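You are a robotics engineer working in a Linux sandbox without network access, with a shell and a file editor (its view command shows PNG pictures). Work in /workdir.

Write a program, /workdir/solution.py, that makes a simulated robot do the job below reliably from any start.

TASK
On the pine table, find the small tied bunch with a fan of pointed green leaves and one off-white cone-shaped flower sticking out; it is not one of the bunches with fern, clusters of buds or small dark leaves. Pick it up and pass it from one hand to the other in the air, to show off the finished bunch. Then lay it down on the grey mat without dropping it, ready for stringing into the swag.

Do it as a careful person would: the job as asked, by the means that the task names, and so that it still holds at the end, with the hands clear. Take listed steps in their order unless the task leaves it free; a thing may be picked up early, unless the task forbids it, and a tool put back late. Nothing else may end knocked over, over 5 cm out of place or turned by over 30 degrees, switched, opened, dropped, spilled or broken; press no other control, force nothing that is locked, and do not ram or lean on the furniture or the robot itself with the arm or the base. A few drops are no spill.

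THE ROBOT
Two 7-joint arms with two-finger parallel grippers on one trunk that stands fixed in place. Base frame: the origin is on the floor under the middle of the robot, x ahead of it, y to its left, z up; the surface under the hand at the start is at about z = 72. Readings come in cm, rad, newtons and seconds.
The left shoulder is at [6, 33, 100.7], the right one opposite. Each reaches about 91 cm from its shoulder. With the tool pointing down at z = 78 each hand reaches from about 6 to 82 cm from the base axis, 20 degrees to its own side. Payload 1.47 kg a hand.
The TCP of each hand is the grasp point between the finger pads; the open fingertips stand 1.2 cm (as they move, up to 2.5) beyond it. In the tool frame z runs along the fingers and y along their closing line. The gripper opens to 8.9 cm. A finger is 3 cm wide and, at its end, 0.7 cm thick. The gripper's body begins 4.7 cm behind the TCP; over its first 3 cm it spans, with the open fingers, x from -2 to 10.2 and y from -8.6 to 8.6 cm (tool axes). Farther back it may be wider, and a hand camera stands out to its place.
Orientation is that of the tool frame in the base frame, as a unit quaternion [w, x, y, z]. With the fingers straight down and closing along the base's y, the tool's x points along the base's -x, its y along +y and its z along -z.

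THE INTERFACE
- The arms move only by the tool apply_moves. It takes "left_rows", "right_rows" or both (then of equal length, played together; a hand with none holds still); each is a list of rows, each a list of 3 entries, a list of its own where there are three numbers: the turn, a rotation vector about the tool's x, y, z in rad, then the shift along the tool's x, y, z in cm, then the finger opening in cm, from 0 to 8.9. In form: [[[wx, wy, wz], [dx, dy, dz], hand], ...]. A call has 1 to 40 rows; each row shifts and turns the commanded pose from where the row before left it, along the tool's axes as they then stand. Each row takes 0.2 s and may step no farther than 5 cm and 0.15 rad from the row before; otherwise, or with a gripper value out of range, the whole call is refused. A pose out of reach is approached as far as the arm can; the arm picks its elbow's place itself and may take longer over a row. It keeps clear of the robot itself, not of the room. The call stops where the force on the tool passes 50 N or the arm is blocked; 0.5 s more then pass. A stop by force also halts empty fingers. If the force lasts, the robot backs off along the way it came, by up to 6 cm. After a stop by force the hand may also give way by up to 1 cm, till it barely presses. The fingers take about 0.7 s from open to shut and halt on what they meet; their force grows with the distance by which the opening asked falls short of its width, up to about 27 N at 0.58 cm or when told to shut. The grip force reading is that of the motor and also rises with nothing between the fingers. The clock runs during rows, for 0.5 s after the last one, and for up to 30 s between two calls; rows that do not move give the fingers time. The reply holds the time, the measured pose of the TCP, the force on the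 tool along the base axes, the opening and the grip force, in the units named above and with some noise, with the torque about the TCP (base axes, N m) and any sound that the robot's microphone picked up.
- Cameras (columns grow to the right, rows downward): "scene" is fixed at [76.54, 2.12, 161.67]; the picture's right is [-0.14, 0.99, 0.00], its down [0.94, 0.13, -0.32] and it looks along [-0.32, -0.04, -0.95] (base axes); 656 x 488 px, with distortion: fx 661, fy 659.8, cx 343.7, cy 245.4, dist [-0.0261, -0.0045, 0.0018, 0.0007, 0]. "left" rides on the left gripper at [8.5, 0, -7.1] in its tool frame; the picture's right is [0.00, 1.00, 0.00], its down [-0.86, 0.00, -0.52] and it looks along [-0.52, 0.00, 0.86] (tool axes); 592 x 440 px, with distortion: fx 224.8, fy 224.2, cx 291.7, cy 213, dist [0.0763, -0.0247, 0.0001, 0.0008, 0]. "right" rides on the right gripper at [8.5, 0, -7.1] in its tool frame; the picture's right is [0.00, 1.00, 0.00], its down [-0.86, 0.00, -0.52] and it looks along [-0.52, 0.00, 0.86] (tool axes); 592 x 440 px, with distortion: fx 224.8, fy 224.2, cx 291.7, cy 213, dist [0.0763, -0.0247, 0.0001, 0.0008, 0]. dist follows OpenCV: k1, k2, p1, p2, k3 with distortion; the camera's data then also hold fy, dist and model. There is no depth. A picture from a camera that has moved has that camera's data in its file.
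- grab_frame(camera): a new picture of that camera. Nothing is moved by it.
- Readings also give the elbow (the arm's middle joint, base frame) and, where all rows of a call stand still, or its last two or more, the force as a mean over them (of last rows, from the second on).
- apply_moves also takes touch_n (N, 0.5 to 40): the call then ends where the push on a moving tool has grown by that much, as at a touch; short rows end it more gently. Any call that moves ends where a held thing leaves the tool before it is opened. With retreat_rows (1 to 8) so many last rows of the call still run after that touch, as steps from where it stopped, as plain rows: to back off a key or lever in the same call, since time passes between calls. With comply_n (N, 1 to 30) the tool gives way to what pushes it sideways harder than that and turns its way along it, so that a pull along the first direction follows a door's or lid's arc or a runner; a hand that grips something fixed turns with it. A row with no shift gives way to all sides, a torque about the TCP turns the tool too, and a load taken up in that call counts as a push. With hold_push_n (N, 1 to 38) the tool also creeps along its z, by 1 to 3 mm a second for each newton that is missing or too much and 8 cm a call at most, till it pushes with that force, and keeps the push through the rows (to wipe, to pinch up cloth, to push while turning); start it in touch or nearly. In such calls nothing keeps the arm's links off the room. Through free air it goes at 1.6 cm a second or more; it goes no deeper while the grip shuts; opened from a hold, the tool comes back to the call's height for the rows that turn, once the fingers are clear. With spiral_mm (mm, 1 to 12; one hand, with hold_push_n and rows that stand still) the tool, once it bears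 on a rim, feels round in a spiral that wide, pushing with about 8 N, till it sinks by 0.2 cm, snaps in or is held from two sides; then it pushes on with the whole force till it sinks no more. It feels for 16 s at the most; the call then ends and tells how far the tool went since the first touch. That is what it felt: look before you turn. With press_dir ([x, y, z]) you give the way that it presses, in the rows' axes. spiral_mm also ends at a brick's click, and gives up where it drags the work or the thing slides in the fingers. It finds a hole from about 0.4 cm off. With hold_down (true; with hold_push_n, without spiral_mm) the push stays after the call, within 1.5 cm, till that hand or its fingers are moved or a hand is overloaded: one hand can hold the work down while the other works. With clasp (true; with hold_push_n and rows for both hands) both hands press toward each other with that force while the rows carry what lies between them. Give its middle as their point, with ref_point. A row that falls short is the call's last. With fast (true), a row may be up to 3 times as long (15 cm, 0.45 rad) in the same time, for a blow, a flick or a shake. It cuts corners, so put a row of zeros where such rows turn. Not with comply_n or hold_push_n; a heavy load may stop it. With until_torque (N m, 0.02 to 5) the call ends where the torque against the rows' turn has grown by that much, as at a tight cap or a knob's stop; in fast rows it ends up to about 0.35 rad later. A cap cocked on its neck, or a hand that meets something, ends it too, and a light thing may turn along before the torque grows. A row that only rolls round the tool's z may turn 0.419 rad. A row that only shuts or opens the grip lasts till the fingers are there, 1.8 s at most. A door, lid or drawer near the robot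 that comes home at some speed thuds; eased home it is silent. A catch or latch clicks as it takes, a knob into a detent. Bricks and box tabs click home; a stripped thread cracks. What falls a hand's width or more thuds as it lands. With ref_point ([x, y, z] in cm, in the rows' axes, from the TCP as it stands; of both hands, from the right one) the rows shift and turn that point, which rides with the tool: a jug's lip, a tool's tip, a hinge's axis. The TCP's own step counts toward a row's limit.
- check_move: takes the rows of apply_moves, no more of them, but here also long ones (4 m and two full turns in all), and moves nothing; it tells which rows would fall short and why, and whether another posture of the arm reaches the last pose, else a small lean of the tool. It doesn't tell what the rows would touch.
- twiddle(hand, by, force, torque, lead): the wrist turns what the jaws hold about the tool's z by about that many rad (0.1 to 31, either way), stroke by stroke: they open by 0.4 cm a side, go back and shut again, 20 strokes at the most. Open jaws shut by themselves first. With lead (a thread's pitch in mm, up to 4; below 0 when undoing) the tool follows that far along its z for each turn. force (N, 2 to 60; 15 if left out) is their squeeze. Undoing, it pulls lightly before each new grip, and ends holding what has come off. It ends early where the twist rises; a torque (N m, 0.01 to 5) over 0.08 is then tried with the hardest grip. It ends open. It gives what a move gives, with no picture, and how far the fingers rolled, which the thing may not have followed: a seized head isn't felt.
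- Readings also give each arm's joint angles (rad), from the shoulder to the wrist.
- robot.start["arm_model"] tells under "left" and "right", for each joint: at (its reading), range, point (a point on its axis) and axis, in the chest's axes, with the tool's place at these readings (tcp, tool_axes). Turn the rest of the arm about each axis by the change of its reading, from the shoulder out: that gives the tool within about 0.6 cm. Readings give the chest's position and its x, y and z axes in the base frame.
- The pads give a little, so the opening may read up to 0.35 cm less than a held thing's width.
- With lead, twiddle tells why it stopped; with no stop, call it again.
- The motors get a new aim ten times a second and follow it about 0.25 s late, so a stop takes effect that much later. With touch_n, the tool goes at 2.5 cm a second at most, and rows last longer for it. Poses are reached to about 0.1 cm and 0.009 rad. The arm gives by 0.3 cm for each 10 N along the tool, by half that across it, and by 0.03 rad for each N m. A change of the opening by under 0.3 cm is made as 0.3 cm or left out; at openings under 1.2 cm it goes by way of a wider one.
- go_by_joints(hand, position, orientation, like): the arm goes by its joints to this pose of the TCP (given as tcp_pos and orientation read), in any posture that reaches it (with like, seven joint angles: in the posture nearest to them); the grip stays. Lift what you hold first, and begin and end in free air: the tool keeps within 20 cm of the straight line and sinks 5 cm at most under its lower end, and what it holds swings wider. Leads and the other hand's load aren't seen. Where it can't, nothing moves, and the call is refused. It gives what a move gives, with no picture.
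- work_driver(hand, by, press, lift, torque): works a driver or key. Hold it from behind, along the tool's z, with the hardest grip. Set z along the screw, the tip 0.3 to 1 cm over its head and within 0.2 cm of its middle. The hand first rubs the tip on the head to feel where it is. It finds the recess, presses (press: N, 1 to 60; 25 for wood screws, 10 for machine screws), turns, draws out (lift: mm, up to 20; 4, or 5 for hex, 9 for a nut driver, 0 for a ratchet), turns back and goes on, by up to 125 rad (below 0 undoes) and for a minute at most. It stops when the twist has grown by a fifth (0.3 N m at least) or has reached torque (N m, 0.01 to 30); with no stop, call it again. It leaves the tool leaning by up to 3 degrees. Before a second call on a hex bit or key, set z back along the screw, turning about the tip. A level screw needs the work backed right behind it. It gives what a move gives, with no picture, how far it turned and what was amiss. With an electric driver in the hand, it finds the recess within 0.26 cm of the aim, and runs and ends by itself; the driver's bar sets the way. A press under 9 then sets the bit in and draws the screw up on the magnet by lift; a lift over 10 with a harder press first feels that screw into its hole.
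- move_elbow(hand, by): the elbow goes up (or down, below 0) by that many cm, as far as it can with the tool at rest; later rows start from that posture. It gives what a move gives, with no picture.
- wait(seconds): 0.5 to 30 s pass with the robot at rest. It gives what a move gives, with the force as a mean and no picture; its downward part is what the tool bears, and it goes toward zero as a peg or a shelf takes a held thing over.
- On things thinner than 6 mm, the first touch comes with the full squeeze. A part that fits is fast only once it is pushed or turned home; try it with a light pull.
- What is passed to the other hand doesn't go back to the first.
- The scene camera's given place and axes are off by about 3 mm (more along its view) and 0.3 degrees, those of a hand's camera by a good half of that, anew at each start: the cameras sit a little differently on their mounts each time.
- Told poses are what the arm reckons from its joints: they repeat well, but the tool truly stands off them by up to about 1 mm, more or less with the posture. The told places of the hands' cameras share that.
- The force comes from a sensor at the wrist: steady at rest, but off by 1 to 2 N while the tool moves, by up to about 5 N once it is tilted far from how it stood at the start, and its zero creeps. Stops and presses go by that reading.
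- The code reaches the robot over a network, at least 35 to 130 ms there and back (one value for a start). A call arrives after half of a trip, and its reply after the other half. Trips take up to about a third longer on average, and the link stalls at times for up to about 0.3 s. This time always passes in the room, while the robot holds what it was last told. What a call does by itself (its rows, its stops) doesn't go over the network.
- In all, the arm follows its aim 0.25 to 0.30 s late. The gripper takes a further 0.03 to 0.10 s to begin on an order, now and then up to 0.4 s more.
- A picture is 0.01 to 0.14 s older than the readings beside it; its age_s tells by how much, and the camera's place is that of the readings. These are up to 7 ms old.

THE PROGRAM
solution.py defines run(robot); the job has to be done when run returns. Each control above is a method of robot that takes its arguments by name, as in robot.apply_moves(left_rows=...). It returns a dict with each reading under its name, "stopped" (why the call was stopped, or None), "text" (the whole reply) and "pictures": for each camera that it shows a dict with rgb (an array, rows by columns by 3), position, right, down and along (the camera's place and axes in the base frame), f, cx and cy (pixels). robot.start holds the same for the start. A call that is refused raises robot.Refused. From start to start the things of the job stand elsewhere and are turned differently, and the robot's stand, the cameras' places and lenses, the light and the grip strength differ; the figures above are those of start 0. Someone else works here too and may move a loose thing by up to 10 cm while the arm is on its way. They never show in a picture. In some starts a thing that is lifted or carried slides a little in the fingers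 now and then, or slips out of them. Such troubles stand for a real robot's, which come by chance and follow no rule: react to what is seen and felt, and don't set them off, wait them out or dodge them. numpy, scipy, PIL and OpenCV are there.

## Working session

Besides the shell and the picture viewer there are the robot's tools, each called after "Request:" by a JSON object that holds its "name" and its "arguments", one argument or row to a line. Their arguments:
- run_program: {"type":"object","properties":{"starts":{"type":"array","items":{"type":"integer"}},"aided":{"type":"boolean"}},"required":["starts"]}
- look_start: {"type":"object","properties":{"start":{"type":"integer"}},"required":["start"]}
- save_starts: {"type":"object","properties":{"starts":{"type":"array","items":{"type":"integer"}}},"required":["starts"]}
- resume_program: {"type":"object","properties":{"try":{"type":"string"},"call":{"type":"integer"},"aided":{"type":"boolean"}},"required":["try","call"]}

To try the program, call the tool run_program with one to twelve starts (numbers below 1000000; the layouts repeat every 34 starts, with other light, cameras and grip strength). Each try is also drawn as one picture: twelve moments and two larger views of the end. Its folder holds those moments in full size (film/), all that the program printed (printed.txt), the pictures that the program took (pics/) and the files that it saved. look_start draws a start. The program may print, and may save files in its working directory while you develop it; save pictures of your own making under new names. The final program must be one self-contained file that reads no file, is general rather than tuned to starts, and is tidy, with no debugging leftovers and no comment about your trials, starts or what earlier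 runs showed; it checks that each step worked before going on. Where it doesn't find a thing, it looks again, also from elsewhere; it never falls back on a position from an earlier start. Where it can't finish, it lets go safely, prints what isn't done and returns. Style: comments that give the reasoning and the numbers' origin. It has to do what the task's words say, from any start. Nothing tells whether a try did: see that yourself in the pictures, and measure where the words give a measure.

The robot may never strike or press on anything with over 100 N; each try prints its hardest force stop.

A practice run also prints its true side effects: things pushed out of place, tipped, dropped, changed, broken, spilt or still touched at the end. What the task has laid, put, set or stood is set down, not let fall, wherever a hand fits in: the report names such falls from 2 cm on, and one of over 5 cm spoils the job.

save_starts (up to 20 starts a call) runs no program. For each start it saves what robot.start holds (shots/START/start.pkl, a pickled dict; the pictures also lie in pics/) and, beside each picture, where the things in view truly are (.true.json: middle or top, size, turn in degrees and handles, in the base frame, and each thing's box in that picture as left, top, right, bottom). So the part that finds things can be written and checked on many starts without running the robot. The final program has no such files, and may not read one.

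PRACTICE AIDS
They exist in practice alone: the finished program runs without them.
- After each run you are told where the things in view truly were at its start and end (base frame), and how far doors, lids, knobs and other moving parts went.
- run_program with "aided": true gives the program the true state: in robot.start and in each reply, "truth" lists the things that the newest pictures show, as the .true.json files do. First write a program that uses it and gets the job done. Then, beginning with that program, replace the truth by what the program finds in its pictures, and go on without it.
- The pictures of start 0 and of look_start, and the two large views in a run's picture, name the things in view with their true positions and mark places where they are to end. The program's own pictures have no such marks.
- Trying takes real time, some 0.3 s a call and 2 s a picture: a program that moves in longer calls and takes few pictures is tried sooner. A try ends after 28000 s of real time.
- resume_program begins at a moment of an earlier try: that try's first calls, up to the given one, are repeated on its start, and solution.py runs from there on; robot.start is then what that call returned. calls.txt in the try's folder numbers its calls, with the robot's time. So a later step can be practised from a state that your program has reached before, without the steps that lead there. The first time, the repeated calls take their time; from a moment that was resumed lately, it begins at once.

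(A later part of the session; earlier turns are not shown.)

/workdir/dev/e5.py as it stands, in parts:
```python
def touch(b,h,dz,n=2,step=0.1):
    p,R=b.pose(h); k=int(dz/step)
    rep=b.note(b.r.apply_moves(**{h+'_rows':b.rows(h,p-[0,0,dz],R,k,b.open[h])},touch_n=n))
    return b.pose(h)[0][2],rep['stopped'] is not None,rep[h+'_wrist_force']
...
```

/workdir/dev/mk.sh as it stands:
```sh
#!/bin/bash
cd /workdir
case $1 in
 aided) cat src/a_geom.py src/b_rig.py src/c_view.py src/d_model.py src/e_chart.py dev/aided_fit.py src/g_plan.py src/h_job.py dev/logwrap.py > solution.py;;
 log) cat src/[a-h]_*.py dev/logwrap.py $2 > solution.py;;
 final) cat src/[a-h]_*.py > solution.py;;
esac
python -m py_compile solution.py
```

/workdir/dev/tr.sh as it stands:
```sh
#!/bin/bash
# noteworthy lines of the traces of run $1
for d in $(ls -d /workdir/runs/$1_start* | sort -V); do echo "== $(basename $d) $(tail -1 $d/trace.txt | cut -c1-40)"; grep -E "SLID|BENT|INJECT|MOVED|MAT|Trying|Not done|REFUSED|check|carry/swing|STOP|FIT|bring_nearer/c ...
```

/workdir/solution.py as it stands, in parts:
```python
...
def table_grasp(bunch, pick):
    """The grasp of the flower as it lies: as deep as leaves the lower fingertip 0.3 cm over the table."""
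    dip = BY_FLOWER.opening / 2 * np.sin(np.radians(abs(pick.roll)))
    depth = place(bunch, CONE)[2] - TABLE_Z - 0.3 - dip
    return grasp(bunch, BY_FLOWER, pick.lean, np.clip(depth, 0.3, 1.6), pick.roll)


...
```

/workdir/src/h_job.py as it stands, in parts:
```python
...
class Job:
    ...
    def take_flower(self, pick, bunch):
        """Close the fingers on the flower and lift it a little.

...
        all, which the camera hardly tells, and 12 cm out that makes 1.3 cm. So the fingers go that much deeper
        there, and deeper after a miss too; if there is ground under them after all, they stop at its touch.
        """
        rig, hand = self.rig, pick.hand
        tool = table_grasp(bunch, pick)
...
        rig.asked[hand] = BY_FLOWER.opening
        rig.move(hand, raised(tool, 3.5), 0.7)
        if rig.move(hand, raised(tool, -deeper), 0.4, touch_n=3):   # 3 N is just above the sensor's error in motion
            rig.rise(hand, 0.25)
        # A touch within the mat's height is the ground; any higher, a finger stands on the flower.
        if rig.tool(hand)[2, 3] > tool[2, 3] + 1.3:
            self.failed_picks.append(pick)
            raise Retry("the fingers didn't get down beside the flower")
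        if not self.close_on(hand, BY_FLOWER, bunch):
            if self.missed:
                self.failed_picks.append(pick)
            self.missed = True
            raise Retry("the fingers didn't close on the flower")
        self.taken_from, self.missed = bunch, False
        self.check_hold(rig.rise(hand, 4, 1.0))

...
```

Request:
{"name": "run_program", "arguments": {
  "starts": [22,702,28,30,7],
  "aided": true
}}

```text
start 22: the program ran to its end; ended at 75 s after 52 calls; force stops 0; side effects: none; picture: runs/028_start22/film.png
truly, at the start (base frame, cm): white hop bunch middle [61.2, -27.2, 72.6], turned -175.0 degrees; silicone glue mat middle [54.5, 19.1, 72.6], turned 135.0 degrees; white hop spray of the white hop bunch middle [52.2, -26.1, 72.6], turned to -2.4 degrees (shut 0.0, open 30.0); willow leaf spray of the white hop bunch middle [57.2, -22.8, 73.0], turned to -0.3 degrees (shut 0.0, open 30.0); main spray of the white hop bunch middle [58.0, -22.6, 72.6], turned to 2.0 degrees (shut 0.0, open 30.0); dark eucalyptus bunch middle [66.8, 25.0, 73.4], turned 135.0 degrees; dark eucalyptus spray of the dark eucalyptus bunch middle [70.1, 28.1, 73.6], turned to -2.0 degrees (shut 0.0, open 30.0); short piece of twine middle [51.2, -7.3, 72.1]; main spray of the dark eucalyptus bunch middle [72.3, 30.5, 72.9], turned to -0.0 degrees (shut 0.0, open 30.0); short fern sprig middle [67.2, -3.5, 72.2], turned 135.0 degrees; bead fern bunch middle [78.2, 16.3, 72.6], turned 135.0 degrees; white bud spray of the bead fern bunch middle [81.5, 21.0, 73.9], turned to -4.5 degrees (shut 0.0, open 30.0); bead fern spray of the bead fern bunch middle [83.9, 19.4, 73.1], turned to -3.1 degrees (shut 0.0, open 30.0); main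 spray of the bead fern bunch middle [86.0, 20.5, 72.6], turned to 1.1 degrees (shut 0.0, open 30.0); twine offcut middle [78.1, -6.7, 72.1]; wire nippers middle [84.0, -29.1, 72.5], turned 108.0 degrees
truly, at the end (base frame, cm): white hop bunch middle [54.2, 22.9, 73.3], turned -83.0 degrees; silicone glue mat middle [54.6, 19.0, 72.6], turned 135.0 degrees; main spray of the white hop bunch middle [49.8, 19.5, 73.0], turned to 0.4 degrees (shut 0.0, open 30.0); willow leaf spray of the white hop bunch middle [49.9, 18.8, 73.6], turned to -0.2 degrees (shut 0.0, open 30.0); white hop spray of the white hop bunch middle [53.3, 13.9, 73.7], turned to -1.0 degrees (shut 0.0, open 30.0); dark eucalyptus spray of the dark eucalyptus bunch middle [70.2, 28.0, 73.6], turned to -2.0 degrees (shut 0.0, open 30.0); dark eucalyptus bunch middle [66.9, 24.9, 73.4], turned 135.0 degrees; main spray of the dark eucalyptus bunch middle [72.3, 30.5, 72.9], turned to -0.0 degrees (shut 0.0, open 30.0)
truly, parts that move: white hop spray of the white hop bunch turns from 0 (shut) to 30 (open) degrees: -2.4 at the start, -2.6 to 2 on the way, -1 at the end; willow leaf spray of the white hop bunch turns from 0 (shut) to 30 (open) degrees: -0.3 at the start, -2.3 to -0.2 on the way, -0.2 at the end; main spray of the white hop bunch turns from 0 (shut) to 30 (open) degrees: 2 at the start, -1.3 to 2 on the way, 0.4 at the end; dark eucalyptus spray of the dark eucalyptus bunch turns from 0 (shut) to 30 (open) degrees: -2 at the start, -2 to -2 on the way, -2 at the end; main spray of the dark eucalyptus bunch turns from 0 (shut) to 30 (open) degrees: -0 at the start, -0.1 to -0 on the way, -0 at the end; white bud spray of the bead fern bunch turns from 0 (shut) to 30 (open)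 degrees: -4.5 at the start, -4.5 to -4.5 on the way, -4.5 at the end; bead fern spray of the bead fern bunch turns from 0 (shut) to 30 (open) degrees: -3.1 at the start, -3.1 to -3.1 on the way, -3.1 at the end; main spray of the bead fern bunch turns from 0 (shut) to 30 (open) degrees: 1.1 at the start, 1.1 to 1.1 on the way, 1.1 at the end

start 702: the program ran to its end; ended at 78 s after 52 calls; force stops 0; side effects: none; picture: runs/028_start702/film.png
truly, at the start (base frame, cm): white hop bunch middle [61.2, -27.2, 72.6], turned -175.0 degrees; silicone glue mat middle [54.5, 19.1, 72.6], turned 135.0 degrees; willow leaf spray of the white hop bunch middle [57.2, -22.8, 73.0], turned to -0.3 degrees (shut 0.0, open 30.0); main spray of the white hop bunch middle [58.0, -22.6, 72.6], turned to 2.0 degrees (shut 0.0, open 30.0); white hop spray of the white hop bunch middle [52.2, -26.1, 72.6], turned to -2.4 degrees (shut 0.0, open 30.0); short piece of twine middle [51.2, -7.3, 72.1]; short fern sprig middle [67.2, -3.5, 72.2], turned 135.0 degrees; wire nippers middle [84.0, -29.1, 72.5], turned 108.0 degrees; twine offcut middle [78.1, -6.7, 72.1]; dark eucalyptus bunch middle [66.8, 25.0, 73.4], turned 135.0 degrees; nippers handle middle [86.9, -29.1, 72.6], turned to -0.0 degrees (shut 0.0, open 10.0); dark eucalyptus spray of the dark eucalyptus bunch middle [70.1, 28.1, 73.6], turned to -2.0 degrees (shut 0.0, open 30.0); main spray of the dark eucalyptus bunch middle [72.3, 30.5, 72.9], turned to -0.0 degrees (shut 0.0, open 30.0)
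truly, at the end (base frame, cm): white hop bunch middle [54.7, 23.5, 73.4], turned -82.0 degrees; silicone glue mat middle [54.6, 19.1, 72.6], turned 135.0 degrees; willow leaf spray of the white hop bunch middle [50.4, 19.4, 73.6], turned to 0.2 degrees (shut 0.0, open 30.0); main spray of the white hop bunch middle [50.3, 20.1, 73.0], turned to 0.4 degrees (shut 0.0, open 30.0); white hop spray of the white hop bunch middle [53.9, 14.5, 73.7], turned to -1.1 degrees (shut 0.0, open 30.0); dark eucalyptus spray of the dark eucalyptus bunch middle [70.2, 28.0, 73.6], turned to -2.0 degrees (shut 0.0, open 30.0); dark eucalyptus bunch middle [66.9, 24.9, 73.4], turned 135.0 degrees; main spray of the dark eucalyptus bunch middle [72.3, 30.5, 72.9], turned to -0.0 degrees (shut 0.0, open 30.0)
truly, parts that move: willow leaf spray of the white hop bunch turns from 0 (shut) to 30 (open) degrees: -0.3 at the start, -2.3 to 0.2 on the way, 0.2 at the end; main spray of the white hop bunch turns from 0 (shut) to 30 (open) degrees: 2 at the start, -1.3 to 2 on the way, 0.4 at the end; white hop spray of the white hop bunch turns from 0 (shut) to 30 (open) degrees: -2.4 at the start, -2.6 to 2 on the way, -1.1 at the end; nippers handle turns from 0 (shut) to 10 (open) degrees: -0 at the start, -0 to -0 on the way, -0 at the end; dark eucalyptus spray of the dark eucalyptus bunch turns from 0 (shut) to 30 (open) degrees: -2 at the start, -2 to -2 on the way, -2 at the end; main spray of the dark eucalyptus bunch turns from 0 (shut) to 30 (open) degrees: -0 at the start, -0.1 to -0 on the way, -0 at the end; white bud spray of the bead fern bunch turns from 0 (shut) to 30 (open) degrees: -4.5 at the start, -4.5 to -4.5 on the way, -4.5 at the end; bead fern spray of the bead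 fern bunch turns from 0 (shut) to 30 (open) degrees: -3.1 at the start, -3.1 to -3.1 on the way, -3.1 at the end

start 28: the program ran to its end; ended at 78 s after 52 calls; force stops 0; side effects: none; picture: runs/028_start28/film.png
truly, at the start (base frame, cm): white hop bunch middle [86.6, -18.0, 72.5], turned -108.0 degrees; silicone glue mat middle [65.1, 15.6, 72.6], turned 135.0 degrees; dark eucalyptus bunch middle [77.4, 21.4, 73.4], turned 135.0 degrees; dark eucalyptus spray of the dark eucalyptus bunch middle [80.7, 24.5, 73.6], turned to -2.0 degrees (shut 0.0, open 30.0); short piece of twine middle [61.8, -10.8, 72.1]; main spray of the dark eucalyptus bunch middle [82.9, 27.0, 72.9], turned to -0.0 degrees (shut 0.0, open 30.0); willow leaf spray of the white hop bunch middle [81.0, -19.9, 73.0], turned to 0.1 degrees (shut 0.0, open 30.0); white hop spray of the white hop bunch middle [82.0, -25.9, 73.2], turned to -1.1 degrees (shut 0.0, open 30.0); short fern sprig middle [77.8, -7.1, 72.2], turned 135.0 degrees; main spray of the white hop bunch middle [81.2, -19.2, 72.4], turned to 0.4 degrees (shut 0.0, open 30.0)
truly, at the end (base frame, cm): white hop bunch middle [65.2, 19.9, 73.4], turned -85.0 degrees; silicone glue mat middle [65.2, 15.5, 72.6], turned 135.0 degrees; willow leaf spray of the white hop bunch middle [60.7, 15.9, 73.6], turned to 0.1 degrees (shut 0.0, open 30.0); main spray of the white hop bunch middle [60.7, 16.6, 73.0], turned to 0.4 degrees (shut 0.0, open 30.0); white hop spray of the white hop bunch middle [64.0, 10.8, 73.7], turned to -1.0 degrees (shut 0.0, open 30.0); short piece of twine middle [61.8, -10.8, 72.1]
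truly, parts that move: dark eucalyptus spray of the dark eucalyptus bunch turns from 0 (shut) to 30 (open) degrees: -2 at the start, -2 to -2 on the way, -2 at the end; main spray of the dark eucalyptus bunch turns from 0 (shut) to 30 (open) degrees: -0 at the start, -0.1 to -0 on the way, -0 at the end; willow leaf spray of the white hop bunch turns from 0 (shut) to 30 (open) degrees: 0.1 at the start, -2.3 to 0.1 on the way, 0.1 at the end; white hop spray of the white hop bunch turns from 0 (shut) to 30 (open) degrees: -1.1 at the start, -2.5 to 2 on the way, -1 at the end; main spray of the white hop bunch turns from 0 (shut) to 30 (open) degrees: 0.4 at the start, -1.3 to 0.4 on the way, 0.4 at the end; nippers handle turns from 0 (shut) to 10 (open) degrees: -0 at the start, -0 to -0 on the way, -0 at the end; leaf rosette of the leaf rosette bunch turns from 0 (shut) to 30 (open) degrees: -1 at the start, -1 to -1 on the way, -1 at the end; white bud spray of the snowberry bunch turns from 0 (shut) to 30 (open) degrees: 0.5 at the start, 0.5 to 0.5 on the way, 0.5 at the end

start 30: the program ran to its end; ended at 106 s after 73 calls; force stops 0; side effects: none; picture: runs/028_start30/film.png
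truly, at the start (base frame, cm): white hop bunch middle [65.6, -17.1, 72.5], turned -17.0 degrees; silicone glue mat middle [54.5, 19.1, 72.6], turned 135.0 degrees; willow leaf spray of the white hop bunch middle [67.6, -22.7, 73.0], turned to 0.1 degrees (shut 0.0, open 30.0); main spray of the white hop bunch middle [66.9, -22.6, 72.4], turned to 0.4 degrees (shut 0.0, open 30.0); short piece of twine middle [51.2, -7.3, 72.1]; white hop spray of the white hop bunch middle [73.5, -21.6, 73.2], turned to -1.1 degrees (shut 0.0, open 30.0); short fern sprig middle [67.2, -3.5, 72.2], turned 135.0 degrees; dark eucalyptus bunch middle [66.8, 25.0, 73.4], turned 135.0 degrees; dark eucalyptus spray of the dark eucalyptus bunch middle [70.1, 28.1, 73.6], turned to -2.0 degrees (shut 0.0, open 30.0); twine offcut middle [78.1, -6.7, 72.1]; main spray of the dark eucalyptus bunch middle [72.3, 30.5, 72.9], turned to -0.0 degrees (shut 0.0, open 30.0); wire nippers middle [84.0, -29.1, 72.5], turned 108.0 degrees; nippers handle middle [86.9, -29.1, 72.6], turned to -0.0 degrees (shut 0.0, open 10.0); bead fern bunch middle [78.2, 16.3, 72.6], turned 135.0 degrees; white bud spray of the bead fern bunch middle [81.5, 21.0, 73.9], turned to -4.5 degrees (shut 0.0, open 30.0); bead fern spray of the bead fern bunch middle [83.9, 19.4, 73.1], turned to -3.1 degrees (shut 0.0, open 30.0)
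truly, at the end (base frame, cm): white hop bunch middle [54.6, 23.5, 73.4], turned -84.0 degrees; silicone glue mat middle [54.6, 19.1, 72.6], turned 135.0 degrees; main spray of the white hop bunch middle [50.1, 20.2, 73.0], turned to 0.4 degrees (shut 0.0, open 30.0); willow leaf spray of the white hop bunch middle [50.2, 19.5, 73.6], turned to -0.0 degrees (shut 0.0, open 30.0); white hop spray of the white hop bunch middle [53.5, 14.5, 73.7], turned to -1.0 degrees (shut 0.0, open 30.0); dark eucalyptus spray of the dark eucalyptus bunch middle [70.2, 28.1, 73.6], turned to -2.0 degrees (shut 0.0, open 30.0); dark eucalyptus bunch middle [66.9, 24.9, 73.4], turned 135.0 degrees; main spray of the dark eucalyptus bunch middle [72.3, 30.5, 72.9], turned to -0.0 degrees (shut 0.0, open 30.0)
truly, parts that move: willow leaf spray of the white hop bunch turns from 0 (shut) to 30 (open) degrees: 0.1 at the start, -2.3 to 0.1 on the way, -0 at the end; main spray of the white hop bunch turns from 0 (shut) to 30 (open) degrees: 0.4 at the start, -1.3 to 0.4 on the way, 0.4 at the end; white hop spray of the white hop bunch turns from 0 (shut) to 30 (open) degrees: -1.1 at the start, -2.6 to 2 on the way, -1 at the end; dark eucalyptus spray of the dark eucalyptus bunch turns from 0 (shut) to 30 (open) degrees: -2 at the start, -2 to -2 on the way, -2 at the end; main spray of the dark eucalyptus bunch turns from 0 (shut) to 30 (open) degrees: -0 at the start, -0.1 to -0 on the way, -0 at the end; nippers handle turns from 0 (shut) to 10 (open) degrees: -0 at the start, -0 to -0 on the way, -0 at the end; white bud spray of the bead fern bunch turns from 0 (shut) to 30 (open) degrees: -4.5 at the start, -4.5 to -4.5 on the way, -4.5 at the end; bead fern spray of the bead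 fern bunch turns from 0 (shut) to 30 (open) degrees: -3.1 at the start, -3.1 to -3.1 on the way, -3.1 at the end

start 7: the program ran to its end; ended at 110 s after 74 calls; force stops 0; side effects: none; picture: runs/028_start7/film.png
truly, at the start (base frame, cm): white hop bunch middle [24.5, -48.9, 72.5], turned 115.0 degrees; silicone glue mat middle [52.1, -20.0, 72.6], turned 90.0 degrees; dark eucalyptus bunch middle [64.9, -24.6, 73.4], turned 90.0 degrees; dark eucalyptus spray of the dark eucalyptus bunch middle [69.5, -24.7, 73.6], turned to -2.0 degrees (shut 0.0, open 30.0); green florist wire middle [23.8, -98.0, 72.1]; wire nippers middle [38.8, -75.0, 72.5], turned 63.0 degrees; main spray of the dark eucalyptus bunch middle [72.7, -24.5, 72.9], turned to -0.0 degrees (shut 0.0, open 30.0); twine tie middle [29.1, -98.4, 72.1]; nippers handle middle [40.9, -77.0, 72.6], turned to -0.0 degrees (shut 0.0, open 10.0); short piece of twine middle [31.1, -36.3, 72.1]; willow leaf spray of the white hop bunch middle [27.3, -43.6, 73.0], turned to 0.0 degrees (shut 0.0, open 30.0); main spray of the white hop bunch middle [27.7, -44.3, 72.4], turned to 0.7 degrees (shut 0.0, open 30.0); white hop spray of the white hop bunch middle [22.4, -40.1, 73.1], turned to -1.3 degrees (shut 0.0, open 30.0)
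truly, at the end (base frame, cm): white hop bunch middle [50.4, -15.6, 73.1], turned -39.0 degrees; silicone glue mat middle [52.1, -20.0, 72.6], turned 90.0 degrees; wire nippers middle [38.8, -75.0, 72.5], turned 63.0 degrees; nippers handle middle [40.9, -77.0, 72.6], turned to -0.0 degrees (shut 0.0, open 10.0); twine offcut middle [50.5, -54.9, 72.1]; short fern sprig middle [45.0, -45.0, 72.2], turned 90.0 degrees; short piece of twine middle [31.1, -36.3, 72.1]; snowberry bunch middle [59.8, -67.9, 73.0], turned 90.0 degrees; white bud spray of the snowberry bunch middle [62.2, -70.8, 73.9], turned to 0.5 degrees (shut 0.0, open 30.0); second white bud spray of the snowberry bunch middle [63.6, -68.6, 74.3], turned to -3.8 degrees (shut 0.0, open 30.0); leaf rosette bunch middle [50.2, -81.0, 73.1], turned 90.0 degrees
truly, parts that move: dark eucalyptus spray of the dark eucalyptus bunch turns from 0 (shut) to 30 (open) degrees: -2 at the start, -2 to -2 on the way, -2 at the end; main spray of the dark eucalyptus bunch turns from 0 (shut) to 30 (open) degrees: -0 at the start, -0 to -0 on the way, -0 at the end; nippers handle turns from 0 (shut) to 10 (open) degrees: -0 at the start, -0 to -0 on the way, -0 at the end; willow leaf spray of the white hop bunch turns from 0 (shut) to 30 (open) degrees: 0 at the start, -2.3 to 0.1 on the way, 0 at the end; main spray of the white hop bunch turns from 0 (shut) to 30 (open) degrees: 0.7 at the start, -1.3 to 0.7 on the way, 0.4 at the end; white hop spray of the white hop bunch turns from 0 (shut) to 30 (open) degrees: -1.3 at the start, -2.5 to 2 on the way, -1 at the end; white bud spray of the bead fern bunch turns from 0 (shut) to 30 (open) degrees: -4.5 at the start, -4.5 to -4.5 on the way, -4.5 at the end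; bead fern spray of the bead fern bunch turns from 0 (shut) to 30 (open) degrees: -3.1 at the start, -3.1 to -3.1 on the way, -3.1 at the end
```

```bash
cd /workdir; dev/tr.sh 028; grep -E "take_flower/close_on|take_tie/close" runs/028_start*/trace.txt | cut -c1-170; sed -n 1,40p dev/inj.py
```

```text
== 028_start7 Done: the bunch was passed from hand to 
  8  20.0 r pick_up/take_flower/move           [ 21.31 -36.93  74.74] op 8.89/4.99 STOP the force on the tool changed by as much as was as
 13  28.2 r bring_nearer/carry                 [ 36.68 -39.62  79.73] op 8.89/2.65
 47  79.2 l pass_over/take_tie/close_on/grip   [ 46.08 -13.07  84.23] op 2.21/2.65 SLID d[-0.04  0.03 -0.16] rpy[ 0. -3. -3.]
== 028_start22 Done: the bunch was passed from hand to 
     fit_held n=3 q=[0.74] tie [-0.62  0.78  0.24] cone [-0.67  0.37 -0.33] rot [ 5.  2. -2.] FIT off
== 028_start28 Done: the bunch was passed from hand to 
== 028_start30 Done: the bunch was passed from hand to 
 12  26.7 r bring_nearer/carry                 [ 72.26 -28.29  79.64] op 8.88/2.68
 17  35.2 r bring_nearer/set_down/rise/move    [ 72.29 -28.31  75.33] op 8.88/2.64 SLID d[-0.01  0.07  0.05] rpy[ 0.  2. -0.]
== 028_start702 Done: the bunch was passed from hand to 
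runs/028_start22/trace.txt:  9  19.7 r pick_up/take_flower/close_on/grip  [ 47.64 -26.1   73.7 ] op 8.88/2.60
runs/028_start22/trace.txt: 25  47.4 l pass_over/take_tie/close_on/grip   [57.43  7.34 84.27] op 2.21/2.60
runs/028_start28/trace.txt:  9  22.8 r pick_up/take_flower/close_on/grip  [ 80.5  -29.73  75.19] op 8.87/2.65
runs/028_start28/trace.txt: 25  48.3 l pass_over/take_tie/close_on/grip   [61.63 14.72 84.38] op 2.21/2.65
runs/028_start30/trace.txt:  9  21.0 r pick_up/take_flower/close_on/grip  [ 76.52 -23.17  75.09] op 8.88/2.68
runs/028_start30/trace.txt: 31  53.5 r pick_up/take_flower/close_on/grip  [ 72.14 -29.03  75.08] op 8.88/2.60
runs/028_start30/trace.txt: 46  76.3 l pass_over/take_tie/close_on/grip   [57.96  7.01 84.28] op 2.20/2.60
runs/028_start7/trace.txt: 10  22.2 r pick_up/take_flower/close_on/grip  [ 21.33 -36.94  75.01] op 8.89/2.65
runs/028_start7/trace.txt: 32  54.2 r pick_up/take_flower/close_on/grip  [ 37.18 -38.95  75.02] op 8.89/2.60
runs/028_start7/trace.txt: 47  79.2 l pass_over/take_tie/close_on/grip   [ 46.08 -13.07  84.23] op 2.21/2.65 SLID d[-0.04  0.03 -0.16] rpy[ 0. -3. -3.]
runs/028_start702/trace.txt:  9  20.0 r pick_up/take_flower/close_on/grip  [ 47.8  -25.92  73.72] op 8.88/2.60
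runs/028_start702/trace.txt: 25  48.9 l pass_over/take_tie/close_on/grip   [57.88  7.38 84.59] op 2.23/2.65
import sys,pickle,subprocess
SC={}
for a in sys.argv[1:]:
    s,sc=a.split('='); SC[tuple(pickle.load(open(f'/workdir/shots/{s}/start.pkl','rb'))['right_tcp_pos'])]=sc
open('/workdir/dev/inject.py','w').write('\n_SC = %r\n'%SC+open('/workdir/dev/inject_body.py').read())
subprocess.run(['/workdir/dev/mk.sh','log','dev/inject.py'])
```

```bash
cd /workdir; python - <<'E'
p='src/h_job.py'; s=open(p).read()
old=s[s.index('        """Close the fingers on the flower and lift it a little.'):s.index("        rig, hand = self.rig, pick.hand\n        tool = table_grasp(bunch, pick)")]
new='''        """Close the fingers on the flower and lift it a little.

        Beyond the table's edge nothing bears the flower. The bunch may tip and its stalk bend by up to 6 degrees in
        all, which the camera hardly tells, and 12 cm out that makes 1.3 cm; so the fingers go that much deeper there.
        After a miss they go deeper by a third of the flower's thickness. On ground they stop at its touch.
        """
'''
s=s.replace(old,new)
open(p,'w').write(s)
E
dev/mk.sh final; awk 'length>120' solution.py; diff dev/final_v1.py solution.py; python -m pyflakes solution.py 2>/dev/null; grep -nE "open\(|truth|pickle|start [0-9]|trial" solution.py; cp solution.py dev/final_v2.py
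```

```text
672c672
< #   widths:        between these the shut fingers have the part (flower 2.6 cm; tie 2.2 cm, its stalks 0.6 cm)
---
> #   widths:        between these the shut fingers have the part (flower 2 to 2.7 cm; tie 2.2 cm, its stalks 0.6 cm)
676c676
< BY_FLOWER = Hold(CONE, np.radians(-3), 5.0, (1.9, 3.2), np.radians(3), (3.1, -2.2), (1, 0.3, 1, 0.12, 0.3, 0.12))
---
> BY_FLOWER = Hold(CONE, np.radians(-3), 5.0, (1.8, 3.2), np.radians(3), (3.1, -2.2), (1, 0.3, 1, 0.12, 0.3, 0.12))
748c748,749
<     since the bunch then has to be put down nearer and taken again. Picks like those that failed cost more, too.
---
>     since the bunch then has to be put down nearer and taken again. The flower is oblong in section: a roll above 0
>     meets it on a slope, where it tends to twist, so that comes last. Picks like those that failed cost more, too.
756c757
<             cost = across + abs(lean - GIVER_LEAN) / 40 + abs(roll) / 25 + (lean < 0)
---
>             cost = across + abs(lean - GIVER_LEAN) / 40 + abs(roll) / 25 + (lean < 0) + 2 * (roll > 0)
913c914
<         self.passed = self.laid = False
---
>         self.missed = self.passed = self.laid = False
1080a1082,1087
>         """Close the fingers on the flower and lift it a little.
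> 
>         Beyond the table's edge nothing bears the flower. The bunch may tip and its stalk bend by up to 6 degrees in
>         all, which the camera hardly tells, and 12 cm out that makes 1.3 cm; so the fingers go that much deeper there.
>         After a miss they go deeper by a third of the flower's thickness. On ground they stop at its touch.
>         """
1082a1090
>         deeper = 1.3 * (self.table.at(self.table.inside, place(bunch, CONE)) < 0) + 0.8 * self.missed
1085c1093
<         if rig.move(hand, tool, 0.4, touch_n=3):    # 3 N is just above the sensor's error in motion
---
>         if rig.move(hand, raised(tool, -deeper), 0.4, touch_n=3):   # 3 N is just above the sensor's error in motion
1088c1096
<         if apart(rig.tool(hand), tool)[0] > 1.3:
---
>         if rig.tool(hand)[2, 3] > tool[2, 3] + 1.3:
1091a1100,1102
>             if self.missed:
>                 self.failed_picks.append(pick)
>             self.missed = True
1093c1104
<         self.taken_from = bunch
---
>         self.taken_from, self.missed = bunch, False
```

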